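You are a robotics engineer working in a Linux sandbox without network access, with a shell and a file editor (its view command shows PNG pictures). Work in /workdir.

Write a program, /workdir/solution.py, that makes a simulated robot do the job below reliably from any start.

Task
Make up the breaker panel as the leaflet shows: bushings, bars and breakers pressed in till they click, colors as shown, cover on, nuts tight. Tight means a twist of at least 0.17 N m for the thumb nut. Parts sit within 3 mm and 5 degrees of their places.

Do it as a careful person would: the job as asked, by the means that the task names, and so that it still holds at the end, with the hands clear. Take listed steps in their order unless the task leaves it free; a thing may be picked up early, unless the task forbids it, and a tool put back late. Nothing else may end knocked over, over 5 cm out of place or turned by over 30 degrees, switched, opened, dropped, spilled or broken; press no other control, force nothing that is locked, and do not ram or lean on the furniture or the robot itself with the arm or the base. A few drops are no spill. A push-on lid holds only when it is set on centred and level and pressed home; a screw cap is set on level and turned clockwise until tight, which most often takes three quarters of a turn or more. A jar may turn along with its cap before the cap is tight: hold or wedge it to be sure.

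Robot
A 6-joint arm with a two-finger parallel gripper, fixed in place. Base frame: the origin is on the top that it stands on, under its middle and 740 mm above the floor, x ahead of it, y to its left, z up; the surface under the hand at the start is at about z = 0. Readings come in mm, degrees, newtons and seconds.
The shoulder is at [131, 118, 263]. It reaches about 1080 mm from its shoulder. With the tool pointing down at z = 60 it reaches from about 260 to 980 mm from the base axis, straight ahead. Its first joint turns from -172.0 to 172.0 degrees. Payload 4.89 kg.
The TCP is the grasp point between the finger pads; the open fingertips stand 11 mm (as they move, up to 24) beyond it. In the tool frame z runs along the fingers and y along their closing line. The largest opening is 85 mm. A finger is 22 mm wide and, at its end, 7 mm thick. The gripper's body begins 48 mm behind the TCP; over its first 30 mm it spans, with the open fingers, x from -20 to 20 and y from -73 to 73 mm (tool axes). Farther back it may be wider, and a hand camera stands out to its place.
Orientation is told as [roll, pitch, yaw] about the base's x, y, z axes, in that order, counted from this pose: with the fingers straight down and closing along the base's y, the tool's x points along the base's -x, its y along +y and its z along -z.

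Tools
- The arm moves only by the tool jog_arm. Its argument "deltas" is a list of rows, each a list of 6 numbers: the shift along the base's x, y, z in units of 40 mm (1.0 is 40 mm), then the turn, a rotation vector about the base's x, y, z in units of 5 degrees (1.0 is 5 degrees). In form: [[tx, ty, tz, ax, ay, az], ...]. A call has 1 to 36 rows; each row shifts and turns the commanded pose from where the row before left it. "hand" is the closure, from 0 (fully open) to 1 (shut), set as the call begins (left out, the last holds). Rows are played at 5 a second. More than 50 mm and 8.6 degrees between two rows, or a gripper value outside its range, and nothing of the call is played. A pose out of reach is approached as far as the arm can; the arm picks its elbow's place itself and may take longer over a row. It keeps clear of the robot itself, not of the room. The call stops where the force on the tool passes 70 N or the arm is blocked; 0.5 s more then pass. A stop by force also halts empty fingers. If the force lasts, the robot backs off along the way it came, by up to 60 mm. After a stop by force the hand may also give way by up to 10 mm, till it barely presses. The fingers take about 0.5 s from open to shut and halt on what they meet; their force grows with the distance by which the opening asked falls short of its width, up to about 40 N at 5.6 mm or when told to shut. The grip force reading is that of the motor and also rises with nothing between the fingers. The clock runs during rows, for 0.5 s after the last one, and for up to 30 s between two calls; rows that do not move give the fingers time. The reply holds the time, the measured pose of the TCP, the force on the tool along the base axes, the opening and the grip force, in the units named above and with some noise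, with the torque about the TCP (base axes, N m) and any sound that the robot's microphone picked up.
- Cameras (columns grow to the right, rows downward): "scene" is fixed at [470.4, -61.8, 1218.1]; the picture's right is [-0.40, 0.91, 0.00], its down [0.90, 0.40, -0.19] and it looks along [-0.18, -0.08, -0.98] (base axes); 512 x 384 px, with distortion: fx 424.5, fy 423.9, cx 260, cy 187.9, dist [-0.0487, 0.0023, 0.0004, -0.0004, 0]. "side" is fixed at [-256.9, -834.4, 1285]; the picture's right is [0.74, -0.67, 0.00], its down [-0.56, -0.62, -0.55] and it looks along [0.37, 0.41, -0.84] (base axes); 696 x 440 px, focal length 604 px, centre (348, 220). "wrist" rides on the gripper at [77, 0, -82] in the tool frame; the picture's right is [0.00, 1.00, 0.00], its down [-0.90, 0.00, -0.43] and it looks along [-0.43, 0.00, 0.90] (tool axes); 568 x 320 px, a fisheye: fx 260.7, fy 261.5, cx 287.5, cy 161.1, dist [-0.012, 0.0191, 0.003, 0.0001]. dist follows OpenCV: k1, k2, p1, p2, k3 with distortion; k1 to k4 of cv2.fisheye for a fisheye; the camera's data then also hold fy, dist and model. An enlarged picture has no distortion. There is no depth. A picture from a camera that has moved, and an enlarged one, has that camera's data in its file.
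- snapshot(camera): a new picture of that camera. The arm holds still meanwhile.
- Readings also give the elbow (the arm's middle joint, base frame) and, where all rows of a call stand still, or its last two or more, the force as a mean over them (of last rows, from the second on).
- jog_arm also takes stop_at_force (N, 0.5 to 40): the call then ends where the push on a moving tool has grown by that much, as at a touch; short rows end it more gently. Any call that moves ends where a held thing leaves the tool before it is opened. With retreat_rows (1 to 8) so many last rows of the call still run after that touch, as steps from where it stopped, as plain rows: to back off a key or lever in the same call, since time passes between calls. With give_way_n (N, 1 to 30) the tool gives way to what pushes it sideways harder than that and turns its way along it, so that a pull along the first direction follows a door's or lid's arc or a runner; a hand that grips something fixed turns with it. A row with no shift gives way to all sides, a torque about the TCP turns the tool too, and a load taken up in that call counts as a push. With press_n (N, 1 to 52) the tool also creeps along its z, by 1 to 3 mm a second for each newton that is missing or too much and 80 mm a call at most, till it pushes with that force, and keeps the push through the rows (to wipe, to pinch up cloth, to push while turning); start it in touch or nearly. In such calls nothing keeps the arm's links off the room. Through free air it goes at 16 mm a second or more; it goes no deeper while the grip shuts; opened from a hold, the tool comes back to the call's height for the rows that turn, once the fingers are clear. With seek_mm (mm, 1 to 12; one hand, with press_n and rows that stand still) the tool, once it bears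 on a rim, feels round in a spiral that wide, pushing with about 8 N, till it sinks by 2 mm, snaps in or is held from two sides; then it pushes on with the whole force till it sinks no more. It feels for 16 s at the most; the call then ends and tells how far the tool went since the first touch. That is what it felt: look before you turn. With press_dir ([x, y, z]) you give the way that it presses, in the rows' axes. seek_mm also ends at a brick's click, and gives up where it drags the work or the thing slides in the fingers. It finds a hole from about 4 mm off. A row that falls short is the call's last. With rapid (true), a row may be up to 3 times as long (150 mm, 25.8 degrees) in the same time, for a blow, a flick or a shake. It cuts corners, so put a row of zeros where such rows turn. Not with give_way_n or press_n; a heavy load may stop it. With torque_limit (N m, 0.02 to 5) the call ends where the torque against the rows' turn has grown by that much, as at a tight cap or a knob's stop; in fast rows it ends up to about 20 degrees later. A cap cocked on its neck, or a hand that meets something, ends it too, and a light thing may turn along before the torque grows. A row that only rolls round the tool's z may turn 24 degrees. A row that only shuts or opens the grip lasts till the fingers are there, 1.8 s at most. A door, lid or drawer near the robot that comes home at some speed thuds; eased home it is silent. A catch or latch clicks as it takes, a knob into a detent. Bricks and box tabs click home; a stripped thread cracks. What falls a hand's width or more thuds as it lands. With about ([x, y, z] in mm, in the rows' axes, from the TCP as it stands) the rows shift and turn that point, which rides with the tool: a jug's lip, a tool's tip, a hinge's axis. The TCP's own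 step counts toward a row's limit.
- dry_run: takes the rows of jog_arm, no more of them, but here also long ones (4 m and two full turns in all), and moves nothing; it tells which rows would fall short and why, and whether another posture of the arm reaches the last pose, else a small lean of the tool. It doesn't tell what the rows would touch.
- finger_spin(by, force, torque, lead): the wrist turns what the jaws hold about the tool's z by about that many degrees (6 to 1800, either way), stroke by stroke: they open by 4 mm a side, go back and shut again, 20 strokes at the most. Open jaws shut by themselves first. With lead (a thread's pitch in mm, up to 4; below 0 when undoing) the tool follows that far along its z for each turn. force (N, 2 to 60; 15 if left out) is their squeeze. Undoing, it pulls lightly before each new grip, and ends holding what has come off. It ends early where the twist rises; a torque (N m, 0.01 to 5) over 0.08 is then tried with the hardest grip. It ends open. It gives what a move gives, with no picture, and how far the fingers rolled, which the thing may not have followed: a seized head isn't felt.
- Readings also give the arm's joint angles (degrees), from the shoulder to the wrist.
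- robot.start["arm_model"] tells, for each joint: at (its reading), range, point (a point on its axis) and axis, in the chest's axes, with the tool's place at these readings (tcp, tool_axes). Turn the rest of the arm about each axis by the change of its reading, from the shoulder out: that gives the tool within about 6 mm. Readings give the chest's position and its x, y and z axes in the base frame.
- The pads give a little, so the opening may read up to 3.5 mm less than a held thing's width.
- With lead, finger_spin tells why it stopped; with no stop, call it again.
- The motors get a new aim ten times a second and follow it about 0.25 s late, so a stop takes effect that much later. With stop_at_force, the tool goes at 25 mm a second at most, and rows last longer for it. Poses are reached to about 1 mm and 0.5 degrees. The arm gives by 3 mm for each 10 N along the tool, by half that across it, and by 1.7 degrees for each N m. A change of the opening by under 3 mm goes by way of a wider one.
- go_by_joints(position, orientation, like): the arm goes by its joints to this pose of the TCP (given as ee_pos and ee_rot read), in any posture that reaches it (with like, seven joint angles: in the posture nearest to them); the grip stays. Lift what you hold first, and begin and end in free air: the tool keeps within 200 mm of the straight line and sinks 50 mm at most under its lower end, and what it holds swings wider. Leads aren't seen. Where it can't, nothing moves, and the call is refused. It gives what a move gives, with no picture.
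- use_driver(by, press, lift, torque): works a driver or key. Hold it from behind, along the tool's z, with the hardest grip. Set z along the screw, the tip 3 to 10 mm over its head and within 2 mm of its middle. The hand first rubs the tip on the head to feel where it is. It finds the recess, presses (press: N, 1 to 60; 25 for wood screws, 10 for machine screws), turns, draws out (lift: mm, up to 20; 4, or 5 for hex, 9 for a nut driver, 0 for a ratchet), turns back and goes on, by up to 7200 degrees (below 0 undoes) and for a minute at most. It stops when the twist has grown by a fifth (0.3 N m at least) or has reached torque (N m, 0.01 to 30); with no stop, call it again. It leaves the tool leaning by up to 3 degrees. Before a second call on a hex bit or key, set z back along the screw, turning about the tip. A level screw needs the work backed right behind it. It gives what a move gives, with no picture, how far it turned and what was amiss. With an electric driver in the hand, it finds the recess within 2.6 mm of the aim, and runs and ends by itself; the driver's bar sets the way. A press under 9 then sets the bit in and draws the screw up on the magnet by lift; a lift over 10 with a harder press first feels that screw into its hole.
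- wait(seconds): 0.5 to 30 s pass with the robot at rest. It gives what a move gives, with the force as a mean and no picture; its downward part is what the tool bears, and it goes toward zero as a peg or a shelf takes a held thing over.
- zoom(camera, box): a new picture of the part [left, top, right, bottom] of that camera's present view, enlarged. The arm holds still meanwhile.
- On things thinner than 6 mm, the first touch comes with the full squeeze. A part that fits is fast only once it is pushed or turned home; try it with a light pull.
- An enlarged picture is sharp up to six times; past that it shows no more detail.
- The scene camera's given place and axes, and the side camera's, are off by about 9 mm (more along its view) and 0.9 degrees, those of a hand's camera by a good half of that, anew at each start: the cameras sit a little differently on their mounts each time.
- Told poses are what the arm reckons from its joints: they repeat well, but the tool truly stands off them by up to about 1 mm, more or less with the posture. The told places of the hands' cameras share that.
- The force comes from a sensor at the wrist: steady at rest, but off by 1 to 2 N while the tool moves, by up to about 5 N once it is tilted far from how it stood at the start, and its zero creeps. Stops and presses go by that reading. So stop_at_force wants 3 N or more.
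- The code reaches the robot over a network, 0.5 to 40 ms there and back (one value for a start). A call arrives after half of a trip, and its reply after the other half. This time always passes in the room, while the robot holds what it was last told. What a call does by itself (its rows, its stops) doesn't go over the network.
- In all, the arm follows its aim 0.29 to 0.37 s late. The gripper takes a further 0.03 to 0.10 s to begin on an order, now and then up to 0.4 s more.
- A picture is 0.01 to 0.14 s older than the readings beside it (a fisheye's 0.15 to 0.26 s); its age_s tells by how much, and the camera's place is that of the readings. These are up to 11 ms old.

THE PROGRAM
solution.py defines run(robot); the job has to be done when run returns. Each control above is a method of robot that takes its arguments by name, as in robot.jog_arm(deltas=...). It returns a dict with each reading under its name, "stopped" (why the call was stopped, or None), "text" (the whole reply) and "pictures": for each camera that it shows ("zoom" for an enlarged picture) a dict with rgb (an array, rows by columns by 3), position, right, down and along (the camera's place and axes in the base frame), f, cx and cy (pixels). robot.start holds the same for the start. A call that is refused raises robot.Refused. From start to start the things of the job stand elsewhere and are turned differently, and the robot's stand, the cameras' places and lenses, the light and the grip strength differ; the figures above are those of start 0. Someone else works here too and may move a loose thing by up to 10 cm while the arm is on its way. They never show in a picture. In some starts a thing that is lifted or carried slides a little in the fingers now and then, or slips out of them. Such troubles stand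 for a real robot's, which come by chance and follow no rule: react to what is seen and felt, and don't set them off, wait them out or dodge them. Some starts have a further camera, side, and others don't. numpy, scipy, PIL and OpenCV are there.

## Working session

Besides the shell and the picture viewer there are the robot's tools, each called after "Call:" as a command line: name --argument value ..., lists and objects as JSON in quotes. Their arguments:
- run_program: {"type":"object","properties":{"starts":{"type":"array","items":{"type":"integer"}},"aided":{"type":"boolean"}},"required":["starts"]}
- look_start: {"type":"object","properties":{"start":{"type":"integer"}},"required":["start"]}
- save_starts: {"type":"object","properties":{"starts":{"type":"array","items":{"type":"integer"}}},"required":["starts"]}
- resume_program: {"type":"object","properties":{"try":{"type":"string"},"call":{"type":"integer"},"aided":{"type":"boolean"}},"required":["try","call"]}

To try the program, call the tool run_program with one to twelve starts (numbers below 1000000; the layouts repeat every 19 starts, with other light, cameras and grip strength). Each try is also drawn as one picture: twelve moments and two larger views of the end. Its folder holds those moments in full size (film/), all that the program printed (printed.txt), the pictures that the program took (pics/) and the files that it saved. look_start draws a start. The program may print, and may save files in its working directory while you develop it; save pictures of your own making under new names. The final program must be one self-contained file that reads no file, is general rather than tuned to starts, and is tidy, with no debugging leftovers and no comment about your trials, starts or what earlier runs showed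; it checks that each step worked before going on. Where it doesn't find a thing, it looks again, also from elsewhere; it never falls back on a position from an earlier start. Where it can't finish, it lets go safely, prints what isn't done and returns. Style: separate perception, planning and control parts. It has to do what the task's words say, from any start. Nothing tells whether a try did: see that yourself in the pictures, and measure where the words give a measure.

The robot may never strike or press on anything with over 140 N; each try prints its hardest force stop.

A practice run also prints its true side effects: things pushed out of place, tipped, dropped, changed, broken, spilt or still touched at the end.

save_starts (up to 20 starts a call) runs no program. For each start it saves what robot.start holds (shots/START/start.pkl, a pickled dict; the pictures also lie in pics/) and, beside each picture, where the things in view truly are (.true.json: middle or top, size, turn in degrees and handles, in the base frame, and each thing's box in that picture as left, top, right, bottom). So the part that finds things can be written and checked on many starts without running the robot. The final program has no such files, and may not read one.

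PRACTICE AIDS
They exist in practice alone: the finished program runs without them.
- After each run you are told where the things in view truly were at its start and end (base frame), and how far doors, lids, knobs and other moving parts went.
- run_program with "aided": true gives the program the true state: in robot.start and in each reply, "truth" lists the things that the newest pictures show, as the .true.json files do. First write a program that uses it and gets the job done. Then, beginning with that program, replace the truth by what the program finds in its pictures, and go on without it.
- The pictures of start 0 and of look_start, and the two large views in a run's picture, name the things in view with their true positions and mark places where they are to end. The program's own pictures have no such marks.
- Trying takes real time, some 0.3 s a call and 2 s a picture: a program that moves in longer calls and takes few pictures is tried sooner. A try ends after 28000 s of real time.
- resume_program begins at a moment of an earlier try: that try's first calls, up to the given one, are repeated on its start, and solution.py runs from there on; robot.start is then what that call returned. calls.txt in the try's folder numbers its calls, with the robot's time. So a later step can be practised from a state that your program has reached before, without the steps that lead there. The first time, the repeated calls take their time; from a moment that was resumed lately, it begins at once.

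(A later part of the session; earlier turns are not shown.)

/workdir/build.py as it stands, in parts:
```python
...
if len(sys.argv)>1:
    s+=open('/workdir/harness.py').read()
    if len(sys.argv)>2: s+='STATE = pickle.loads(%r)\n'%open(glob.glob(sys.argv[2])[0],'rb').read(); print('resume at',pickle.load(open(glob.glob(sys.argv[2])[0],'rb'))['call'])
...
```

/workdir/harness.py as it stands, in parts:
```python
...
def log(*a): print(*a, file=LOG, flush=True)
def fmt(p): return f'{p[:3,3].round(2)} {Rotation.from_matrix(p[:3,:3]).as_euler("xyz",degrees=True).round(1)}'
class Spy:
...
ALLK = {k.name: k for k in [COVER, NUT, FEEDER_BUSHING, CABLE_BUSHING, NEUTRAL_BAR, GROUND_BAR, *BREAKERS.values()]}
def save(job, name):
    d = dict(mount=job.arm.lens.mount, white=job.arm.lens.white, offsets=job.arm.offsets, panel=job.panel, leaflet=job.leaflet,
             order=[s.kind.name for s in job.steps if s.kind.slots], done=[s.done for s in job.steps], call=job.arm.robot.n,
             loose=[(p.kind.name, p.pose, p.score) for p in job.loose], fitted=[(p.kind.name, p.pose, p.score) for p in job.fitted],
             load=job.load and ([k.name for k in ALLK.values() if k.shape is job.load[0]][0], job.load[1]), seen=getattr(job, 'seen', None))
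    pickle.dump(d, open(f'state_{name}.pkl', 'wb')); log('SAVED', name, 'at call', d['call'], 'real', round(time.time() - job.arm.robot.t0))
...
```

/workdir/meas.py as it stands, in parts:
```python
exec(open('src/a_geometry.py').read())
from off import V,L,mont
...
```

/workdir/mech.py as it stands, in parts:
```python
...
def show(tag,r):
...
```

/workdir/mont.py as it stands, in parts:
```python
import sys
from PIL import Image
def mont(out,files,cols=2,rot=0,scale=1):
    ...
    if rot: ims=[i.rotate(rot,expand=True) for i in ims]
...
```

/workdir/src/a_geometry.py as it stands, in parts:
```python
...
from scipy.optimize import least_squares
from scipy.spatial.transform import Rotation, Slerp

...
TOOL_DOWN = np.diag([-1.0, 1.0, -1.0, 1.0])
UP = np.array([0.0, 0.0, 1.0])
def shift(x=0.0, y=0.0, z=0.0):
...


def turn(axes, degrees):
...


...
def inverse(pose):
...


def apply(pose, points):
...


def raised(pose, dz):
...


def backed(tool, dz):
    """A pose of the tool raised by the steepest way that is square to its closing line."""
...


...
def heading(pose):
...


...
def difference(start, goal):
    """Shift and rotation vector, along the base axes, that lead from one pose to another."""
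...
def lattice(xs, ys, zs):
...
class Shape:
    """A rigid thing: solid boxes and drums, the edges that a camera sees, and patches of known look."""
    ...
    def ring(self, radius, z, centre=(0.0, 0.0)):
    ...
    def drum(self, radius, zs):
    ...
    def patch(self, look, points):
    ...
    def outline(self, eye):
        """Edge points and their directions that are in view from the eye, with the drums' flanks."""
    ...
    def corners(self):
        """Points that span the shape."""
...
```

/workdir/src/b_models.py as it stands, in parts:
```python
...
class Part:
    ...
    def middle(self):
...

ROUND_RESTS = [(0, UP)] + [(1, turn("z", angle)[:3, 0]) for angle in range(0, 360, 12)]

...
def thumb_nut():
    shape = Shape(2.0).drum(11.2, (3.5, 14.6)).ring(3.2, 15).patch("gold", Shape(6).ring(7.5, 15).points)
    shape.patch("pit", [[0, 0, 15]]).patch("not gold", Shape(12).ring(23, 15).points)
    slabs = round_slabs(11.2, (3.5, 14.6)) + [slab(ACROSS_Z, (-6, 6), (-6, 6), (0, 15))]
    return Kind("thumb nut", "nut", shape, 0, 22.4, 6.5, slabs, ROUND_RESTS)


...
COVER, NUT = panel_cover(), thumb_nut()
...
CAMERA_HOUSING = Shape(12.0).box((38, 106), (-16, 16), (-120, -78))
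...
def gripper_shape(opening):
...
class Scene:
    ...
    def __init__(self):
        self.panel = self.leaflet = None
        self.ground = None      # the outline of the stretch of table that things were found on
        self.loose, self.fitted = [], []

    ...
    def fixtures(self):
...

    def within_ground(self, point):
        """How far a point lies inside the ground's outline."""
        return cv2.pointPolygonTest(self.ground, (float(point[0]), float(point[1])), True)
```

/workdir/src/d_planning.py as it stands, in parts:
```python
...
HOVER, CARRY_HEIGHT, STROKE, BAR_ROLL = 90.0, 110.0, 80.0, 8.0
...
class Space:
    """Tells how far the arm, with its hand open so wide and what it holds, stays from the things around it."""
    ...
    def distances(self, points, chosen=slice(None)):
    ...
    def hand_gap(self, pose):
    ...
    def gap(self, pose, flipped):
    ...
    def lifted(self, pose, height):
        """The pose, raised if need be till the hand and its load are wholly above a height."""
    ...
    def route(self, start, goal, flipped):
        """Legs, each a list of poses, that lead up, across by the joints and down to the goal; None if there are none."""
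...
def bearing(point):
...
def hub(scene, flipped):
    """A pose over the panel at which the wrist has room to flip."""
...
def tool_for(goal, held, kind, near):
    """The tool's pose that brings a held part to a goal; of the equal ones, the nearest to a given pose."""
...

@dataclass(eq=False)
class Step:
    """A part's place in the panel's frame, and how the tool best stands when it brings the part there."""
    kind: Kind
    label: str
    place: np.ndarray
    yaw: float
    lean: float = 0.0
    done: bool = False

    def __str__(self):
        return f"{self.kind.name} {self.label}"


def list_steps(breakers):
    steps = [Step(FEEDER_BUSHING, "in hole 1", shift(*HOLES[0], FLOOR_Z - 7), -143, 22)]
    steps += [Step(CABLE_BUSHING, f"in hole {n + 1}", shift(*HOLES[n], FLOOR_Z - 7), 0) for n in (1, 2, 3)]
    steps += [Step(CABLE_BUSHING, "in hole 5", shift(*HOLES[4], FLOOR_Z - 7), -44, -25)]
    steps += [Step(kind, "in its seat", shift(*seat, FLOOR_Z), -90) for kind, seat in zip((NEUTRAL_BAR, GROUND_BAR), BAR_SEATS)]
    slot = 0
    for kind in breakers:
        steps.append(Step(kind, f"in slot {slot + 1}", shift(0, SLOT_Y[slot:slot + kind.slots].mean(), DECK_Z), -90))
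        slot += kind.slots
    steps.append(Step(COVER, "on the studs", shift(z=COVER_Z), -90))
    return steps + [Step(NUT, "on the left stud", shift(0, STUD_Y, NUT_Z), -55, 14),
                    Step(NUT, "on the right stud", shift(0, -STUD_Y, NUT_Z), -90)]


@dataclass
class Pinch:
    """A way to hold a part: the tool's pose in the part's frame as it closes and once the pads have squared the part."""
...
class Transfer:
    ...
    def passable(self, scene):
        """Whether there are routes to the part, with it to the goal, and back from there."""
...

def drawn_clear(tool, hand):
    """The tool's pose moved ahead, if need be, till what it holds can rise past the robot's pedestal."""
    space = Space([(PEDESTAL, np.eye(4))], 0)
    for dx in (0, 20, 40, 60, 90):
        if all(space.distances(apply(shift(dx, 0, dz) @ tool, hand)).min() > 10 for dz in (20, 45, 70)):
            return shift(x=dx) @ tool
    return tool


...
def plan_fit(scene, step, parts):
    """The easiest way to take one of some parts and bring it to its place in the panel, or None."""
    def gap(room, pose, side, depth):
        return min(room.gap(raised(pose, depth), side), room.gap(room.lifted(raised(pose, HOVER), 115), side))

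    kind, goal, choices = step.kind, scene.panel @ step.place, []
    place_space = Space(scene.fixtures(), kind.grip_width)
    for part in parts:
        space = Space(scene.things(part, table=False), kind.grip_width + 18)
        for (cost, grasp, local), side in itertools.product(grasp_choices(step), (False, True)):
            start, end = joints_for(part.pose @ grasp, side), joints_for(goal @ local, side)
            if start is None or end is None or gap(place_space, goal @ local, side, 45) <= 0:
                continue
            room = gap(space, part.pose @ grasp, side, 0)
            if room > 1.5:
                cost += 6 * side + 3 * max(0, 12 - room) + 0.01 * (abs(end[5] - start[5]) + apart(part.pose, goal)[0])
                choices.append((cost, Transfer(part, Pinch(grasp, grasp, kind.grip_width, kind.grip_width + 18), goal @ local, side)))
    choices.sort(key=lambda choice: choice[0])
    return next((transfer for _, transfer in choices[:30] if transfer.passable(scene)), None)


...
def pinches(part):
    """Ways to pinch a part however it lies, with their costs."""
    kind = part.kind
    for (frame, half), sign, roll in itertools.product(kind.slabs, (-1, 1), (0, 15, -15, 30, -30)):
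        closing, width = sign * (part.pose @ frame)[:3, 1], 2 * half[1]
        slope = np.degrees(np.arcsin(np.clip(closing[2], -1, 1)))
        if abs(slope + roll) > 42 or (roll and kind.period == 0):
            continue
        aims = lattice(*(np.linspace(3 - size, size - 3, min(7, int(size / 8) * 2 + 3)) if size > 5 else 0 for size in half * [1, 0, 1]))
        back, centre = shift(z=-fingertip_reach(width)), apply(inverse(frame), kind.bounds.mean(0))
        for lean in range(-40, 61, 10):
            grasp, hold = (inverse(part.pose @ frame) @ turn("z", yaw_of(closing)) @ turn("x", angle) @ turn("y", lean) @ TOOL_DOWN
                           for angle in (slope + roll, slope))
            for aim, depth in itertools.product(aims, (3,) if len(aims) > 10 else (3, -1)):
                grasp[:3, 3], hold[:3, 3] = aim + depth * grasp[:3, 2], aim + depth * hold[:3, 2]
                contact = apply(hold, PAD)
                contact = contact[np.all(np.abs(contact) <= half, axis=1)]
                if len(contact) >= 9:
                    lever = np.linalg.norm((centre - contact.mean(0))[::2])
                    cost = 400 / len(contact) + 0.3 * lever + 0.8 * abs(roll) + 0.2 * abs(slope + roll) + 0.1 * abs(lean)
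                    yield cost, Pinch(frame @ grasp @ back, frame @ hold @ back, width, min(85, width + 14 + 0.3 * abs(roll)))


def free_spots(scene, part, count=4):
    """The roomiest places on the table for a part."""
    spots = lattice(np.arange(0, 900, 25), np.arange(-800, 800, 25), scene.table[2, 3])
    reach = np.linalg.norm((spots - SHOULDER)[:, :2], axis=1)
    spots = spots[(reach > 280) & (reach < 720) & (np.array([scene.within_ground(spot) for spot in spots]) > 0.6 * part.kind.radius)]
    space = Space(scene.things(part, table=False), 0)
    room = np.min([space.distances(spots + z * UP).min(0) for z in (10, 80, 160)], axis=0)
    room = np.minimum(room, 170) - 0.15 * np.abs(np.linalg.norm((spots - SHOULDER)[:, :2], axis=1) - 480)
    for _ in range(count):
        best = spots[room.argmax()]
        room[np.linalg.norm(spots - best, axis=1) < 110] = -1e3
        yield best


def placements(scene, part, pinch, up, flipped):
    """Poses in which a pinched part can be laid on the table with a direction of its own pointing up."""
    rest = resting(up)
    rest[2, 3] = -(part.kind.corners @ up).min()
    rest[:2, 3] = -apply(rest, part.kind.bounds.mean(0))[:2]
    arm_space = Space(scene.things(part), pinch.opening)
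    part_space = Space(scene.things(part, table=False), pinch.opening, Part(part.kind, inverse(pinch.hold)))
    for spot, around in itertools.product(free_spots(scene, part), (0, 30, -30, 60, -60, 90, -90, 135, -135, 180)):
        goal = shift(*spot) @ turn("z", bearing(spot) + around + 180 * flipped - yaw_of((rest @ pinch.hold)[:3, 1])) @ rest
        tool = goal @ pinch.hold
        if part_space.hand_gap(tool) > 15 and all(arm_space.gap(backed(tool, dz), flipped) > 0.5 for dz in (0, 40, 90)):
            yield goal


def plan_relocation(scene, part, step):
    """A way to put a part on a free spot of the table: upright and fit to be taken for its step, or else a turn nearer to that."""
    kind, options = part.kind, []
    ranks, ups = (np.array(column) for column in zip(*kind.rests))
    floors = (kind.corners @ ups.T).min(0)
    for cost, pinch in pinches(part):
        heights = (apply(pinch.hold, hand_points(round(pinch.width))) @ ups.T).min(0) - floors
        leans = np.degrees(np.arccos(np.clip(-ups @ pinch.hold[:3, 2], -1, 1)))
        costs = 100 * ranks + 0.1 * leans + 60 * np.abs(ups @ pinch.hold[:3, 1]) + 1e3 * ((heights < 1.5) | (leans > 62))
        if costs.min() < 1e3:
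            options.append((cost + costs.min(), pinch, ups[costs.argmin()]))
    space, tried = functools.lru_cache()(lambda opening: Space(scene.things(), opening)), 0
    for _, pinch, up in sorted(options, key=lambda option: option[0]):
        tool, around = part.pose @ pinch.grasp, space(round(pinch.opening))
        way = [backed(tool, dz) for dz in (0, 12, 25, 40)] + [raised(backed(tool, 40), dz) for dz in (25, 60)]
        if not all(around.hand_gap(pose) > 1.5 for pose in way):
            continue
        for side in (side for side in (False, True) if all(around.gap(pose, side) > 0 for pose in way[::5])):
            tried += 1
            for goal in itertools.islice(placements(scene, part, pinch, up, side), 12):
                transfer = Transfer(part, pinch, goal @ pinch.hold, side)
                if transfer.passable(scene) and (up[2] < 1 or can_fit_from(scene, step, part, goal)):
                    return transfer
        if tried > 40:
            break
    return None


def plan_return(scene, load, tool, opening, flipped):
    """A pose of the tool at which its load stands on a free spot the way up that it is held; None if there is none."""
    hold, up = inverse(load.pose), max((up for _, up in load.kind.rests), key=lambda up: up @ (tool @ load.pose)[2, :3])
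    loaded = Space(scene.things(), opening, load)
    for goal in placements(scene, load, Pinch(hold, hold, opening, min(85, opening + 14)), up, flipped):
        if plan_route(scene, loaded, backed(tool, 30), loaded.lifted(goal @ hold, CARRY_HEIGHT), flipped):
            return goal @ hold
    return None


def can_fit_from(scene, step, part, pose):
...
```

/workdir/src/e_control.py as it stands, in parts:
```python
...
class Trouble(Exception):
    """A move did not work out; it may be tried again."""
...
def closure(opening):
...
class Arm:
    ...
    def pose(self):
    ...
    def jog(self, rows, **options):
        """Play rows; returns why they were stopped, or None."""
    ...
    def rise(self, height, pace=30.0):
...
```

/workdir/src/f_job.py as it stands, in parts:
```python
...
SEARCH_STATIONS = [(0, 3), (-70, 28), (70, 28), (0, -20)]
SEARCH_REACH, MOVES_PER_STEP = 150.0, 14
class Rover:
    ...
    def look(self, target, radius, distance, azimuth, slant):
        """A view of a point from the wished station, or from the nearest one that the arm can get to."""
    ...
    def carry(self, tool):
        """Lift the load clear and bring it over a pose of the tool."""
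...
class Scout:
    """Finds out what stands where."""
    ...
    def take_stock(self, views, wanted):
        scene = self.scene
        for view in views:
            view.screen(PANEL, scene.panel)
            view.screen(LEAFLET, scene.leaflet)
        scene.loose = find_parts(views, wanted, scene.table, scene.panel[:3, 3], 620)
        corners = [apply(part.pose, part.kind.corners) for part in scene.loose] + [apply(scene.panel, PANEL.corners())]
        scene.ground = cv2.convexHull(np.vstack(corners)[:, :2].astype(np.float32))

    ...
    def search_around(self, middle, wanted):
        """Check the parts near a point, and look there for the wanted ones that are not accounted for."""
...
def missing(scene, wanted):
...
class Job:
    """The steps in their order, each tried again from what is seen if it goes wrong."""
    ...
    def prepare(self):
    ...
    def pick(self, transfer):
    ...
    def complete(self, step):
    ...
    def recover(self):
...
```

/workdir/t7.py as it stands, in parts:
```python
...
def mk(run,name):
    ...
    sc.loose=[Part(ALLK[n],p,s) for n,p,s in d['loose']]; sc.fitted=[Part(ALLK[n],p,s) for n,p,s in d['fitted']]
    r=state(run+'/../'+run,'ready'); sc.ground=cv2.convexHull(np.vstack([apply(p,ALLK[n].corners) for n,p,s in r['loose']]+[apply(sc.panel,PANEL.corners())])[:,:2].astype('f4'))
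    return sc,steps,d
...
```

```bash
cd /workdir; python - <<'E'
p='src/d_planning.py'; s=open(p).read()
a=s.index('@dataclass\nclass Transfer'); b=s.index('def drawn_clear')
s=s[:a]+'''@dataclass
class Transfer:
    """How a part is moved: the pinch, the side that the wrist is on and the tool's pose at the goal."""
    part: Part
    pinch: Pinch
    flipped: bool
    place: np.ndarray = None

    @property
    def tool(self):
        return self.part.pose @ self.pinch.grasp

    def hover(self, scene):
        return Space(scene.fixtures(), self.pinch.opening).lifted(raised(backed(self.tool, 40), HOVER - 40), 95)

    def spaces(self, scene):
        things = scene.things(self.part)
        return Space(things, self.pinch.opening), Space(things, self.pinch.width, Part(self.part.kind, inverse(self.pinch.hold)))

    def can_take(self, scene):
        empty, loaded = self.spaces(scene)
        ends = [(empty, self.hover(scene)), (loaded, drawn_clear(backed(self.tool, 30), loaded.hand))]
        return all(space.route(pose, hub(scene, self.flipped), self.flipped) for space, pose in ends)

    def can_bring(self, scene):
        empty, loaded = self.spaces(scene)
        return all(space.route(loaded.lifted(self.place, CARRY_HEIGHT), hub(scene, self.flipped), self.flipped) for space in (loaded, empty))


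'''+s[b:]
s=s.replace("kind.grip_width + 18), goal @ local, side)","kind.grip_width + 18), side, goal @ local)")
s=s.replace("in choices[:30] if transfer.passable(scene))","in choices[:30] if transfer.can_take(scene) and transfer.can_bring(scene))")
a=s.index('def plan_relocation'); b=s.index('def plan_return')
s=s[:a]+'''def plan_relocation(scene, part, step):
    """A way to put a part on a free spot of the table: upright and fit to be taken for its step, or else a turn nearer to that."""
    kind, options = part.kind, []
    ranks, ups = (np.array(column) for column in zip(*kind.rests))
    floors = (kind.corners @ ups.T).min(0)
    hand = functools.lru_cache()(lambda width: np.vstack([gripper_shape(width).corners(), CAMERA_HOUSING.corners()]))
    for cost, pinch in pinches(part):
        heights = (apply(pinch.hold, hand(pinch.width)) @ ups.T).min(0) - floors
        leans = np.degrees(np.arccos(np.clip(-ups @ pinch.hold[:3, 2], -1, 1)))
        costs = 100 * ranks + (leans / 20) ** 2 + 60 * np.abs(ups @ pinch.hold[:3, 1]) + 1e3 * ((heights < 1.5) | (leans > 62))
        if costs.min() < 1e3:
            options.append((cost + costs.min(), pinch, ups[costs.argmin()]))
    space, refused = functools.lru_cache()(lambda opening: Space(scene.things(), opening)), set()
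    for _, pinch, up in sorted(options, key=lambda option: option[0]):
        tool, around = part.pose @ pinch.grasp, space(round(pinch.opening))
        way, attitude = [backed(tool, dz) for dz in (0, 12, 25, 40)], (*tool[:3, :3].round(1).ravel(), *up)
        if attitude in refused or not all(around.hand_gap(pose) > 1.5 for pose in way):
            continue
        refused.add(attitude)
        for transfer in (Transfer(part, pinch, side) for side in (False, True)):
            if not (around.gap(tool, transfer.flipped) > 0 and transfer.can_take(scene)):
                continue
            for goal in itertools.islice(placements(scene, part, pinch, up, transfer.flipped), 12):
                transfer.place = goal @ pinch.hold
                if transfer.can_bring(scene) and (up[2] < 1 or can_fit_from(scene, step, part, goal)):
                    return transfer
    return None


'''+s[b:]
s=s.replace("0.2 * abs(slope + roll) + 0.1 * abs(lean)","0.2 * abs(slope + roll) + (lean / 20) ** 2")
open(p,'w').write(s)
p='src/b_models.py'; s=open(p).read()
s=s.replace('''ROUND_RESTS = [(0, UP)] + [(1, turn("z", angle)[:3, 0]) for angle in range(0, 360, 12)]''',
'''ROUND_RESTS = [(0, UP)] + [(rank, turn("yz", (slant, angle))[:3, 2]) for angle in range(0, 360, 12)
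                           for rank, slant in ((0.3, 20), (1, 90), (1.3, 110))]''')
s=s.replace("shape = Shape(2.0).drum(11.2, (3.5, 14.6)).ring(3.2, 15).patch(\"gold\", Shape(6).ring(7.5, 15).points)","shape = Shape(2.0).drum(11.2, (3.5, 14.6)).ring(3.2, 15).patch(\"gold\", Shape(6).ring(7.5, 15).points)\n    shape.drums.append((7.0, 0, 3.5))")
open(p,'w').write(s)
E
python t.py
```

```text
4 [('[597.99  95.85   0.59] 0.00', 0.84), ('[528.72 136.1    0.59] 0.00', 0.83)] [ 474.85 -156.75    0.92] 0.98
False [-6, 9, 0, 0, 0, 0, 2, 14, 10, 0, 0, 0, -1, -13, -24, -35, -45, -50, -50, -50, -47, -44, -36, -22]
[350.   375.     0.59] -175.72 20.000000000000032 7.9095778465271
False [-10, -10, -10, -10, -10, -10, -10, -10, -10, -10, -10, -10, -1, -10, -10, -10, -10, -10, -10, -10, -10, -10, -10, -10]
[350.   375.     0.59] -175.72 20.000000000000032 8.328516006469727
True True 10 [('[571.37  86.37   1.31] 0.00', 0.9), ('[510.58 224.97   1.31] 0.00', 0.76)] [ 487.6  -162.89    1.39] -2.23
True False [0, 0, 1, 0, 0, 0, 0, 0, 0, 0, 0, 0, -1, 0, 1, 0, 0, 0, 0, 0, 0, 0, 0, 0]
[375.   350.     1.31] 168.01 9.999999999999975 4.2828147411346436
True True blue breaker [0. 1. 0.] [([0.0, 0.0, 1.0], 'w', 75.0, 'lean', 30, 60, False, [425.0, 325.0], 1.9)]
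blue breaker [1. 0. 0.] [([0.0, -0.0, 1.0], 'w', 24.0, 'lean', 40, 50, False, [425.0, 325.0], 1.6)]
blue breaker [ 0.  0. -1.] [([1.0, -0.0, 0.0], 'w', 24.0, 'lean', 40, 50, False, [432.0, 289.0], 1.4), ([-0.0, -0.0, 1.0], 'w', 24.0, 'lean', 40, 50, False, [425.0, 325.0], 1.7)]
red breaker [0. 1. 0.] [([0.0, 1.0, 0.0], 'w', 75.0, 'lean', 0, 0, False, [397.0, 300.0], 2.3), ([-0.0, -0.0, 1.0], 'w', 75.0, 'lean', 50, 40, False, [425.0, 325.0], 2.1)]
neutral bar [1. 0. 0.] [([-0.0, -1.0, 0.0], 'w', 22.0, 'lean', 40, 50, False, [166.0, -445.0], 0.5), ([-0.0, -0.0, 1.0], 'w', 9.0, 'lean', 30, 60, False, [175.0, -450.0], 1.5)]
neutral bar [ 0.  0. -1.] [([-0.0, -1.0, 0.0], 'w', 16.0, 'lean', 30, 60, False, [170.0, -459.0], 0.8), ([-0.0, -0.0, 1.0], 'w', 9.0, 'lean', 30, 60, False, [175.0, -450.0], 1.4)]
cable bushing [1. 0. 0.] [([0.0, 0.0, 1.0], 'w', 26.0, 'lean', 60, 30, True, [450.0, 325.0], 1.6)]
cable bushing [ 0.  0. -1.] [([0.7, -0.7, 0.0], 'w', 26.0, 'lean', 30, 60, False, [458.0, 332.0], 1.4), ([-0.0, -0.0, 1.0], 'w', 26.0, 'lean', 40, 50, False, [450.0, 325.0], 1.2)]
thumb nut [1. 0. 0.] [([0.3, 0.1, 0.9], 'w', 22.0, 'lean', 16, 60, False, [452.0, 327.0], 0.8), ([0.0, -0.0, 1.0], 'w', 22.0, 'lean', 20, 0, False, [450.0, 325.0], 0.9)]
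thumb nut [ 0.  0. -1.] [([0.5, 0.8, -0.3], 'w', 22.0, 'lean', 10, 60, False, [455.0, 329.0], 1.7), ([0.2, 0.3, 0.9], 'w', 22.0, 'lean', 50, 40, False, [448.0, 323.0], 1.0), ([-0.0, 0.0, 1.0], 'w', 22.0, 'lean', 20, 0, False, [450.0, 325.0], 0.9)]
```

```bash
cd /workdir; ls shots | head -30 | tr '\n' ' '; ls shots/0 shots/0/pics 2>/dev/null; cat > t.py <<'E'
from dev import *
import json
from scipy.spatial import ConvexHull
for s in range(19):
    th={}
    for f in glob.glob(f'shots/{s}/**/*.true.json',recursive=True):
        d=json.load(open(f)); d=d['things'] if isinstance(d,dict) else d
        for t in d: th[(t['name'],tuple(np.round(t.get('centre',t.get('top',[0,0,0])))))]=t
    if s==0: print(list(th.values())[0])
    own=[t for t in th.values() if any(w in t['name'] for w in ('breaker','bar','bushing','nut','cover'))]
    oth=[t for t in th.values() if t not in own]
    P=[]
    for t in own:
        c=np.array(t['centre'][:2]); 
        P+= [c] if 'cover' not in t['name'] else list(apply(shift(*c)@turn('z',t['yaw']),lattice([-t['size'][0]/2,t['size'][0]/2],[-t['size'][1]/2,t['size'][1]/2],0))[:,:2])
    eq=ConvexHull(P).equations
    print(s,len(own),np.min(P,0).round(),np.max(P,0).round(),[(t['name'],[int(x) for x in t['centre']],[int(x) for x in t['size']],int((eq@[*t['centre'][:2],1]).max())) for t in oth if 'centre' in t and 'panel' not in t['name']])
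E
python t.py
```

```text
0 1 10 11 12 13 14 15 16 17 18 2 3 4 5 6 7 8 9 shots/0:
pics
start.pkl

shots/0/pics:
000_scene.json
000_scene.png
000_scene.true.json
000_side.json
000_side.png
000_side.true.json
000_wrist.json
000_wrist.png
000_wrist.true.json
{'name': 'panel cover', 'centre': [243.0, 210.0, 12.0], 'size': [334.0, 214.0, 23.0], 'yaw': -86.0, 'tilt': 0, 'foot_top_z': [0.0, 23.0], 'box': [314, 189, 446, 298]}
0 16 [ 111. -690.] [537. 384.] []
1 16 [ 123. -659.] [554. 404.] []
2 16 [ 121. -651.] [514. 349.] []
3 16 [ 151. -657.] [521. 378.] []
4 16 [  67. -685.] [511. 398.] []
5 16 [ 105. -684.] [571. 374.] []
6 16 [ 110. -667.] [536. 403.] []
7 16 [ 106. -664.] [499. 380.] []
8 16 [ 120. -683.] [493. 409.] []
9 16 [  93. -677.] [582. 387.] []
10 16 [ 100. -671.] [568. 376.] []
11 16 [  85. -649.] [531. 393.] []
12 16 [ 148. -649.] [556. 362.] []
13 16 [  63. -645.] [528. 385.] []
14 16 [ 125. -666.] [548. 410.] []
15 16 [  88. -669.] [561. 379.] []
16 16 [  83. -679.] [550. 394.] []
17 16 [ 136. -690.] [560. 378.] []
18 16 [  78. -671.] [560. 405.] []
```

```bash
cd /workdir; cat > t.py <<'E'
from dev import *
import json
from PIL import Image
ims=[]
for s in (1,2,4,8,9,14):
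    c=json.load(open(f'shots/{s}/pics/000_scene.json')); im=np.array(Image.open(f'shots/{s}/pics/000_scene.png').convert('RGB'))
    R=np.array([c['right'],c['down'],c['along']]); X,Y=np.meshgrid(np.arange(750,-100,-2.),np.arange(750,-100,-2.),indexing='ij')
    q=(np.dstack([X,Y,0*X])-c['position'])@R.T; u=(q[...,:2]/q[...,2:]*c['f']+[c['cx'],c['cy']]).astype('f4'); o=cv2.remap(im,u[...,0],u[...,1],1)
    for v in (200,400,600): o[(750-v)//2]=o[(750-v)//2]//2+[0,120,0]; o[:,(750-v)//2]=o[:,(750-v)//2]//2+[0,120,0]
    ims.append(o)
mont('v/a.png',ims,3)
E
python t.py
```

```text
(no output)
```

View /workdir/v/a.png

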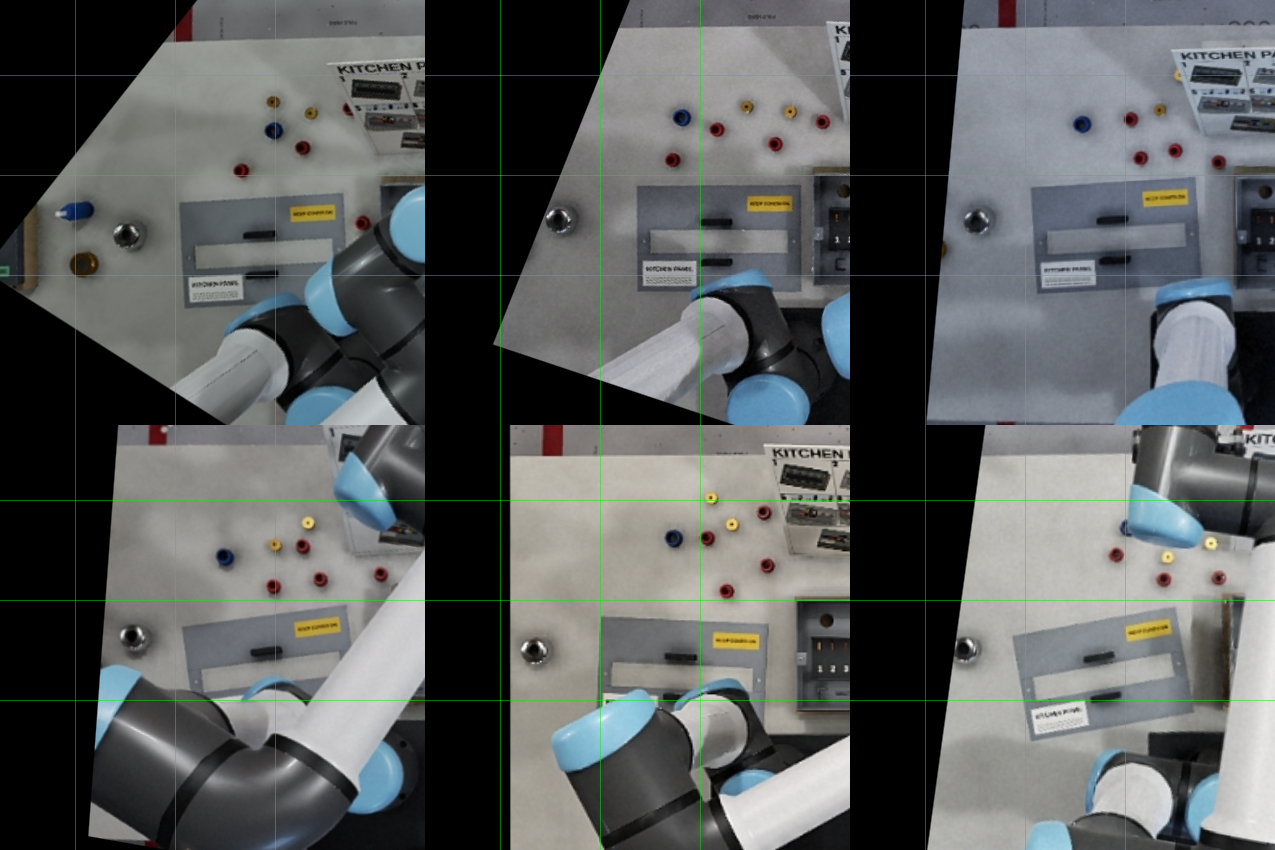

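```bash
cd /workdir; python - <<'E'
p='src/b_models.py'; s=open(p).read()
a=s.index('    def within_ground')
s=s[:a]+'''    def within_ground(self, points):
        """How far points lie inside the ground's outline."""
        return -(points[..., :2] @ self.ground[:, :2].T + self.ground[:, 2]).max(-1)
'''
s=s.replace("# the outline of the stretch of table that things were found on","# the lines that bound the stretch of table which the parts were found on")
open(p,'w').write(s)
p='src/a_geometry.py'; s=open(p).read()
s=s.replace("from scipy.spatial.transform","from scipy.spatial import ConvexHull\nfrom scipy.spatial.transform")
open(p,'w').write(s)
p='src/f_job.py'; s=open(p).read()
s=s.replace("cv2.convexHull(np.vstack(corners)[:, :2].astype(np.float32))","ConvexHull(np.vstack(corners)[:, :2]).equations")
open(p,'w').write(s)
p='src/d_planning.py'; s=open(p).read()
s=s.replace("(np.array([scene.within_ground(spot) for spot in spots]) > 0.6 * part.kind.radius)]","(scene.within_ground(spots) > 0.6 * part.kind.radius)]")
s=s.replace("    room = np.min([space.distances(spots + z * UP).min(0) for z in (10, 80, 160)], axis=0)\n","    room = np.min([space.distances(spots + z * UP).min(0) for z in (10, 80, 160)] + [scene.within_ground(spots) + 60], axis=0)\n")
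s=s.replace('''        tool = goal @ pinch.hold
        if part_space''','''        tool = goal @ pinch.hold
        hand = apply(tool, part_space.hand)
        if scene.within_ground(hand[hand[:, 2] < 140]).min() < -50:
            continue
        if part_space''')
open(p,'w').write(s)
s=open('t7.py').read().replace("cv2.convexHull(","ConvexHull(").replace("[:,:2].astype('f4'))","[:,:2]).equations"); open('t7.py','w').write(s)

s=open('harness.py').read()
a=s.index('def save(job')
s=s[:a]+'''def save(job, name, **more):
    sc = job.scene; pl = lambda ps: [(p.kind.name, p.pose, p.score) for p in ps]
    d = dict(mount=job.arm.lens.mount, white=job.arm.lens.white, offsets=job.arm.offsets, panel=sc.panel, leaflet=sc.leaflet, ground=sc.ground,
             order=[s.kind.name for s in job.steps if s.kind.slots], done=[s.done for s in job.steps], call=job.arm.robot.n,
             loose=pl(sc.loose), fitted=pl(sc.fitted), lead=job.lead, load=job.arm.load and pl([job.arm.load]), load_width=job.arm.load_width, **more)
    pickle.dump(d, open(f'state_{name}.pkl', 'wb')); log('SAVED', name, 'at call', d['call'], 'real', round(time.time() - job.arm.robot.t0))
def restore(job, d):
    sc = job.scene; lp = lambda ps: [Part(ALLK[n], p, s) for n, p, s in ps]
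    job.arm.lens.mount, job.arm.lens.white, job.arm.offsets, sc.panel, sc.leaflet, sc.ground, job.lead = (d[k] for k in ('mount', 'white', 'offsets', 'panel', 'leaflet', 'ground', 'lead'))
    job.steps = list_steps([ALLK[n] for n in d['order']])
    for s, x in zip(job.steps, d['done']): s.done = x
    sc.loose, sc.fitted = lp(d['loose']), lp(d['fitted']); job.arm.load = d['load'] and lp(d['load'])[0]; job.arm.load_width = d['load_width']
def spy_on(owner, name, show):
    old = getattr(owner, name) if owner else globals()[name]
    def new(*a, **k):
        t = time.process_time(); r = old(*a, **k); log('  ', name.upper(), show(r, *a), f'{time.process_time() - t:.1f}s'); return r
    setattr(owner, name, new) if owner else globals().__setitem__(name, new)
def fpart(p): return p and f'{p.kind.name} {p.middle.round(1)} up {p.pose[2, :3].round(2)} h {heading(p.pose):.0f} s {p.score:.2f}'
spy_on(None, 'find_in_hand', lambda r, v, kind, tool, held: (kind.name, None if r is None else difference(held, r).round(1).tolist()))
spy_on(None, 'nut_height', lambda r, *a: r)
spy_on(None, 'find_panel', lambda r, *a: round(r[0], 2))
spy_on(None, 'find_leaflet', lambda r, *a: round(r[0], 2))
spy_on(None, 'find_parts', lambda r, *a: [fpart(p) for p in r] if len(r) < 5 else (len(r), sorted(round(p.score, 2) for p in r)[:4]))
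spy_on(None, 'plan_relocation', lambda r, sc, part, st: (fpart(part), r and (r.pinch.width, r.flipped, fmt(r.tool @ TOOL_DOWN), fmt(r.place @ TOOL_DOWN), (r.place @ inverse(r.pinch.hold))[2, :3].round(2))))
spy_on(Scout, 'inspect', lambda r, s, p: fpart(p))
_print = print
def print(*a): _print(*a); log('PRINT', *a)
'''
open('harness.py','w').write(s)
E
cat > e9.py <<'E'
def short_search(self, wanted, lead):
    want = [k for k in wanted]
    for k in range(2):
        if missing(self.scene, want): self.search_around(np.r_[lead[:2], 30], want); m = missing(self.scene, want); k or save(JOB, f'nat{JOB.arm.robot.n}', truth=JOB.arm.robot.last_truth, kind=m and m[0].name, at=lead)
        break
    for kind in missing(self.scene, want):
        st = next(s for s in JOB.steps if s.kind is kind and not s.done); st.done = True; print('skip', st)
    if CUR.done: raise Trouble('skipped')
Scout.account_for = short_search
def drop(job, step, over_panel, rng, n):
    arm, sc = job.arm, job.scene
    T = plan_fit(sc, step, [p for p in sc.loose if p.kind is step.kind])
    if T is None: return
    job.pick(T); goal = sc.panel @ step.place
    if over_panel:
        tool = tool_for(goal, arm.load.pose, step.kind, T.place)
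        tool = shift(*rng.uniform(-1, 1, 2) * [25, 12], 0) @ tool if step.kind is not COVER else shift(6, -9, 0) @ tool
    else: tool = arm.pose
    job.rover.carry(tool); arm.load = None; step.done = True
    v = np.r_[rng.uniform(-1, 1, 2) * (0.25 if over_panel else 0.5), 0.2, rng.uniform(-.3, .3, 3)].tolist()
    arm.jog([v] * 3, hand=closure(arm.opening + 5)); at = apply(arm.pose, [0, 0, 20]); arm.rise(30); at[2] = 30; c0 = arm.robot.n; tr = {}
    for around, slant in SEARCH_STATIONS:
        job.rover.look(at, SEARCH_REACH + 40, 340, bearing(at) + around, slant); tr.update({(t['name'], tuple(t['centre'])): t for t in arm.robot.last_truth})
    known = [p.middle for p in sc.loose + sc.fitted if p.kind is step.kind] + SEEN
    tr = [t for t in tr.values() if step.kind.name in t['name'] and all(np.hypot(*(np.array(m[:2]) - t['centre'][:2])) > 6 for m in known)]
    print('DROP', step.kind.name, 'panel' if over_panel else 'table', at[:2].round(), [(t['centre'], t['yaw'], t['tilt']) for t in tr[:1]]); c1 = arm.robot.n
    for t in tr[:1]:
        SEEN.append(t['centre'])
        for az, sl in ((-50, 22), (50, 22)): job.rover.look(np.array(t['centre']), step.kind.radius + 30, 230, bearing(t['centre']) + az, sl)
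    save(job, f'drop{n}', truth=tr[:1], kind=step.kind.name, at=at, calls=(c0, c1, arm.robot.n))
SEEN = []
def run(robot):
    global JOB, CUR
    JOB = job = Job(Spy(robot)); job.prepare(); save(job, 'ready')
    seed = int(abs(job.arm.lens.mount[:3, 3]).sum() * 1000); rng = np.random.default_rng(seed)
    import re; idx = int(re.findall(r'start(\d+)', os.getcwd() + 'start%d' % seed)[0]) % 12
    k = [0, 0, 3, 5, 5, 6, 7, 8, 10, 12, 16, 17][idx]; print('k', k, os.getcwd())
    for i, CUR in enumerate(job.steps[:k]):
        log('STEP', i)
        if not CUR.done: job.complete(CUR)
        save(job, f's{i}')
    rest = [s for s in job.steps if not s.done]
    plan = [(s, True) for s in (rest[:6:2] if k < 16 else rest[:1]) if s.kind is not COVER or k == 16]
    others = [s for s in rest if all(s is not p[0] for p in plan)]
    w = np.array([{'bar': 4, 'nut': 2, 'cover': .5}.get(s.kind.family, 1.) for s in others])
    plan += [(others[i], k == 17) for i in rng.choice(len(others), min(4, len(others)), False, w / w.sum())]
    for n, (step, over) in enumerate(plan):
        try: drop(job, step, over, rng, n)
        except Trouble as t: print('T', t); step.done = True; job.recover()
E
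python build.py e9.py; python t.py >/dev/null
```

```text
(no output)
```

Call:
run_program --starts '[12,13,14,15,16,17,18,19,20,21,22,23]' --aided true

```text
start 12: the program crashed; ended at 2 s after 1 calls; force stops 0; side effects: none; picture: runs/023_start12/film.png
truly, at the start (base frame, mm): panel cover middle [255.0, 195.0, 12.0], turned -90.0 degrees; feeder bushing middle [552.0, 171.0, 11.0], turned -96.0 degrees; cable bushing middle [444.0, 251.0, 11.0], turned -83.0 degrees; cable bushing middle [495.0, 67.0, 11.0], turned -97.0 degrees; cable bushing middle [556.0, 55.0, 11.0], turned -96.0 degrees; cable bushing middle [425.0, 70.0, 11.0], turned -72.0 degrees; neutral bar middle [154.0, -394.0, 11.0], turned -67.0 degrees; ground bar middle [160.0, -628.0, 11.0], turned -122.0 degrees; main breaker middle [416.0, -435.0, 37.0], turned -102.0 degrees; red breaker middle [415.0, -649.0, 37.0], turned -96.0 degrees; yellow breaker middle [272.0, -398.0, 37.0], turned -91.0 degrees; blue breaker middle [292.0, -644.0, 37.0], turned -87.0 degrees; white breaker middle [270.0, -538.0, 37.0], turned -87.0 degrees; yellow breaker middle [308.0, -596.0, 37.0], turned -87.0 degrees; green breaker middle [271.0, -478.0, 37.0], turned -68.0 degrees; blue breaker middle [385.0, -508.0, 37.0], turned -87.0 degrees
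truly, at the end (base frame, mm): panel cover middle [255.0, 195.0, 12.0], turned -90.0 degrees; feeder bushing middle [552.0, 171.0, 11.0], turned -96.0 degrees; cable bushing middle [444.0, 251.0, 11.0], turned -83.0 degrees; cable bushing middle [495.0, 67.0, 11.0], turned -97.0 degrees; cable bushing middle [556.0, 55.0, 11.0], turned -96.0 degrees; cable bushing middle [425.0, 70.0, 11.0], turned -72.0 degrees; neutral bar middle [154.0, -394.0, 11.0], turned -67.0 degrees; ground bar middle [160.0, -628.0, 11.0], turned -122.0 degrees; main breaker middle [416.0, -435.0, 37.0], turned -102.0 degrees; red breaker middle [415.0, -649.0, 37.0], turned -96.0 degrees; yellow breaker middle [272.0, -398.0, 37.0], turned -91.0 degrees; blue breaker middle [292.0, -644.0, 37.0], turned -87.0 degrees; white breaker middle [270.0, -538.0, 37.0], turned -87.0 degrees; yellow breaker middle [308.0, -596.0, 37.0], turned -87.0 degrees; green breaker middle [271.0, -478.0, 37.0], turned -68.0 degrees; blue breaker middle [385.0, -508.0, 37.0], turned -87.0 degrees
Traceback (most recent call last):
  File "solution.py", line 1935, in run
    JOB = job = Job(Spy(robot)); job.prepare(); save(job, 'ready')
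                                 ~~~~~~~~~~~^^
  File "solution.py", line 1739, in prepare
    self.arm.move(raised(self.arm.pose, max(0, 400 - self.arm.pose[2, 3])))
    ~~~~~~~~~~~~~^^^^^^^^^^^^^^^^^^^^^^^^^^^^^^^^^^^^^^^^^^^^^^^^^^^^^^^^^^
  File "solution.py", line 1356, in move
    self.follow([[goal]], pace, **options)
    ~~~~~~~~~~~^^^^^^^^^^^^^^^^^^^^^^^^^^^
  File "solution.py", line 1349, in follow
    stopped = self.jog(rows or [STILL], **options)
  File "solution.py", line 1337, in jog
    stopped = self.call("jog_arm", deltas=rows[start:start + 36], **options)
  File "solution.py", line 1318, in call
    self.reading = getattr(self.robot, control)(**arguments)
                   ~~~~~~~~~~~~~~~~~~~~~~~~~~~~^^^^^^^^^^^^^
  File "solution.py", line 1869, in f
    log(s.n, name[:3], who[:44], str(o).replace("'", ''), f"t{r['time']:.0f}", r['ee_pos'], r['ee_rot'], 'F', r.get('mean force', r['force']), 'M', r['ft_torque'], 'w', r['grip_width'], ' | '.join(x))
    ~~~^^^^^^^^^^^^^^^^^^^^^^^^^^^^^^^^^^^^^^^^^^^^^^^^^^^^^^^^^^^^^^^^^^^^^^^^^^^^^^^^^^^^^^^^^^^^^^^^^^^^^^^^^^^^^^^^^^^^^^^^^^^^^^^^^^^^^^^^^^^^^^^^^^^^^^^^^^^^^^^^^^^^^^^^^^^^^^^^^^^^^^^^^^^^^^^^^
  File "solution.py", line 1845, in log
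    def log(*a): print(*a, file=LOG, flush=True)
                 ~~~~~^^^^^^^^^^^^^^^^^^^^^^^^^^
TypeError: print() got an unexpected keyword argument 'file'

start 13: the program crashed; ended at 2 s after 1 calls; force stops 0; side effects: none; picture: runs/023_start13/film.png
truly, at the start (base frame, mm): panel cover middle [266.0, 198.0, 12.0], turned -77.0 degrees; feeder bushing middle [487.0, 278.0, 11.0], turned -95.0 degrees; cable bushing middle [528.0, 210.0, 11.0], turned -110.0 degrees; cable bushing middle [500.0, 152.0, 11.0], turned -63.0 degrees; cable bushing middle [467.0, 96.0, 11.0], turned -105.0 degrees; cable bushing middle [495.0, -42.0, 11.0], turned -57.0 degrees; neutral bar middle [63.0, -376.0, 11.0], turned -100.0 degrees; ground bar middle [189.0, -570.0, 11.0], turned -94.0 degrees; main breaker middle [404.0, -432.0, 37.0], turned -67.0 degrees; red breaker middle [414.0, -608.0, 37.0], turned -90.0 degrees; yellow breaker middle [300.0, -413.0, 37.0], turned -106.0 degrees; blue breaker middle [301.0, -645.0, 37.0], turned -112.0 degrees; white breaker middle [269.0, -535.0, 37.0], turned -102.0 degrees; yellow breaker middle [285.0, -587.0, 37.0], turned -90.0 degrees; green breaker middle [304.0, -467.0, 37.0], turned -87.0 degrees; blue breaker middle [400.0, -507.0, 37.0], turned -97.0 degrees
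truly, at the end (base frame, mm): panel cover middle [266.0, 198.0, 12.0], turned -77.0 degrees; feeder bushing middle [487.0, 278.0, 11.0], turned -95.0 degrees; cable bushing middle [528.0, 210.0, 11.0], turned -110.0 degrees; cable bushing middle [500.0, 152.0, 11.0], turned -63.0 degrees; cable bushing middle [467.0, 96.0, 11.0], turned -105.0 degrees; cable bushing middle [495.0, -42.0, 11.0], turned -57.0 degrees; neutral bar middle [63.0, -376.0, 11.0], turned -100.0 degrees; ground bar middle [189.0, -570.0, 11.0], turned -94.0 degrees; main breaker middle [404.0, -432.0, 37.0], turned -67.0 degrees; red breaker middle [414.0, -608.0, 37.0], turned -90.0 degrees; yellow breaker middle [300.0, -413.0, 37.0], turned -106.0 degrees; blue breaker middle [301.0, -645.0, 37.0], turned -112.0 degrees; white breaker middle [269.0, -535.0, 37.0], turned -102.0 degrees; yellow breaker middle [285.0, -587.0, 37.0], turned -90.0 degrees; green breaker middle [304.0, -467.0, 37.0], turned -87.0 degrees; blue breaker middle [400.0, -507.0, 37.0], turned -97.0 degrees
Traceback (most recent call last):
  File "solution.py", line 1935, in run
    JOB = job = Job(Spy(robot)); job.prepare(); save(job, 'ready')
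                                 ~~~~~~~~~~~^^
  File "solution.py", line 1739, in prepare
    self.arm.move(raised(self.arm.pose, max(0, 400 - self.arm.pose[2, 3])))
    ~~~~~~~~~~~~~^^^^^^^^^^^^^^^^^^^^^^^^^^^^^^^^^^^^^^^^^^^^^^^^^^^^^^^^^^
  File "solution.py", line 1356, in move
    self.follow([[goal]], pace, **options)
    ~~~~~~~~~~~^^^^^^^^^^^^^^^^^^^^^^^^^^^
  File "solution.py", line 1349, in follow
    stopped = self.jog(rows or [STILL], **options)
  File "solution.py", line 1337, in jog
    stopped = self.call("jog_arm", deltas=rows[start:start + 36], **options)
  File "solution.py", line 1318, in call
    self.reading = getattr(self.robot, control)(**arguments)
                   ~~~~~~~~~~~~~~~~~~~~~~~~~~~~^^^^^^^^^^^^^
  File "solution.py", line 1869, in f
    log(s.n, name[:3], who[:44], str(o).replace("'", ''), f"t{r['time']:.0f}", r['ee_pos'], r['ee_rot'], 'F', r.get('mean force', r['force']), 'M', r['ft_torque'], 'w', r['grip_width'], ' | '.join(x))
    ~~~^^^^^^^^^^^^^^^^^^^^^^^^^^^^^^^^^^^^^^^^^^^^^^^^^^^^^^^^^^^^^^^^^^^^^^^^^^^^^^^^^^^^^^^^^^^^^^^^^^^^^^^^^^^^^^^^^^^^^^^^^^^^^^^^^^^^^^^^^^^^^^^^^^^^^^^^^^^^^^^^^^^^^^^^^^^^^^^^^^^^^^^^^^^^^^^^^
  File "solution.py", line 1845, in log
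    def log(*a): print(*a, file=LOG, flush=True)
                 ~~~~~^^^^^^^^^^^^^^^^^^^^^^^^^^
TypeError: print() got an unexpected keyword argument 'file'

start 14: the program crashed; ended at 1 s after 1 calls; force stops 0; side effects: none; picture: runs/023_start14/film.png
truly, at the start (base frame, mm): panel cover middle [259.0, 227.0, 12.0], turned -80.0 degrees; feeder bushing middle [548.0, 173.0, 11.0], turned -98.0 degrees; cable bushing middle [495.0, 197.0, 11.0], turned -95.0 degrees; cable bushing middle [547.0, 119.0, 11.0], turned -75.0 degrees; cable bushing middle [445.0, 103.0, 11.0], turned -84.0 degrees; cable bushing middle [447.0, -6.0, 11.0], turned -83.0 degrees; neutral bar middle [141.0, -455.0, 11.0], turned -93.0 degrees; ground bar middle [182.0, -581.0, 11.0], turned -119.0 degrees; main breaker middle [396.0, -411.0, 37.0], turned -88.0 degrees; red breaker middle [406.0, -666.0, 37.0], turned -109.0 degrees; yellow breaker middle [280.0, -424.0, 37.0], turned -106.0 degrees; blue breaker middle [305.0, -635.0, 37.0], turned -89.0 degrees; white breaker middle [285.0, -524.0, 37.0], turned -96.0 degrees; yellow breaker middle [273.0, -574.0, 37.0], turned -98.0 degrees; green breaker middle [285.0, -474.0, 37.0], turned -90.0 degrees; blue breaker middle [510.0, -488.0, 37.0], turned -74.0 degrees
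truly, at the end (base frame, mm): panel cover middle [259.0, 227.0, 12.0], turned -80.0 degrees; feeder bushing middle [548.0, 173.0, 11.0], turned -98.0 degrees; cable bushing middle [495.0, 197.0, 11.0], turned -95.0 degrees; cable bushing middle [547.0, 119.0, 11.0], turned -75.0 degrees; cable bushing middle [445.0, 103.0, 11.0], turned -84.0 degrees; cable bushing middle [447.0, -6.0, 11.0], turned -83.0 degrees; neutral bar middle [141.0, -455.0, 11.0], turned -93.0 degrees; ground bar middle [182.0, -581.0, 11.0], turned -119.0 degrees; main breaker middle [396.0, -411.0, 37.0], turned -88.0 degrees; red breaker middle [406.0, -666.0, 37.0], turned -109.0 degrees; yellow breaker middle [280.0, -424.0, 37.0], turned -106.0 degrees; blue breaker middle [305.0, -635.0, 37.0], turned -89.0 degrees; white breaker middle [285.0, -524.0, 37.0], turned -96.0 degrees; yellow breaker middle [273.0, -574.0, 37.0], turned -98.0 degrees; green breaker middle [285.0, -474.0, 37.0], turned -90.0 degrees; blue breaker middle [510.0, -488.0, 37.0], turned -74.0 degrees
Traceback (most recent call last):
  File "solution.py", line 1935, in run
    JOB = job = Job(Spy(robot)); job.prepare(); save(job, 'ready')
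                                 ~~~~~~~~~~~^^
  File "solution.py", line 1739, in prepare
    self.arm.move(raised(self.arm.pose, max(0, 400 - self.arm.pose[2, 3])))
    ~~~~~~~~~~~~~^^^^^^^^^^^^^^^^^^^^^^^^^^^^^^^^^^^^^^^^^^^^^^^^^^^^^^^^^^
  File "solution.py", line 1356, in move
    self.follow([[goal]], pace, **options)
    ~~~~~~~~~~~^^^^^^^^^^^^^^^^^^^^^^^^^^^
  File "solution.py", line 1349, in follow
    stopped = self.jog(rows or [STILL], **options)
  File "solution.py", line 1337, in jog
    stopped = self.call("jog_arm", deltas=rows[start:start + 36], **options)
  File "solution.py", line 1318, in call
    self.reading = getattr(self.robot, control)(**arguments)
                   ~~~~~~~~~~~~~~~~~~~~~~~~~~~~^^^^^^^^^^^^^
  File "solution.py", line 1869, in f
    log(s.n, name[:3], who[:44], str(o).replace("'", ''), f"t{r['time']:.0f}", r['ee_pos'], r['ee_rot'], 'F', r.get('mean force', r['force']), 'M', r['ft_torque'], 'w', r['grip_width'], ' | '.join(x))
    ~~~^^^^^^^^^^^^^^^^^^^^^^^^^^^^^^^^^^^^^^^^^^^^^^^^^^^^^^^^^^^^^^^^^^^^^^^^^^^^^^^^^^^^^^^^^^^^^^^^^^^^^^^^^^^^^^^^^^^^^^^^^^^^^^^^^^^^^^^^^^^^^^^^^^^^^^^^^^^^^^^^^^^^^^^^^^^^^^^^^^^^^^^^^^^^^^^^^
  File "solution.py", line 1845, in log
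    def log(*a): print(*a, file=LOG, flush=True)
                 ~~~~~^^^^^^^^^^^^^^^^^^^^^^^^^^
TypeError: print() got an unexpected keyword argument 'file'

start 15: the program crashed; ended at 2 s after 1 calls; force stops 0; side effects: none; picture: runs/023_start15/film.png
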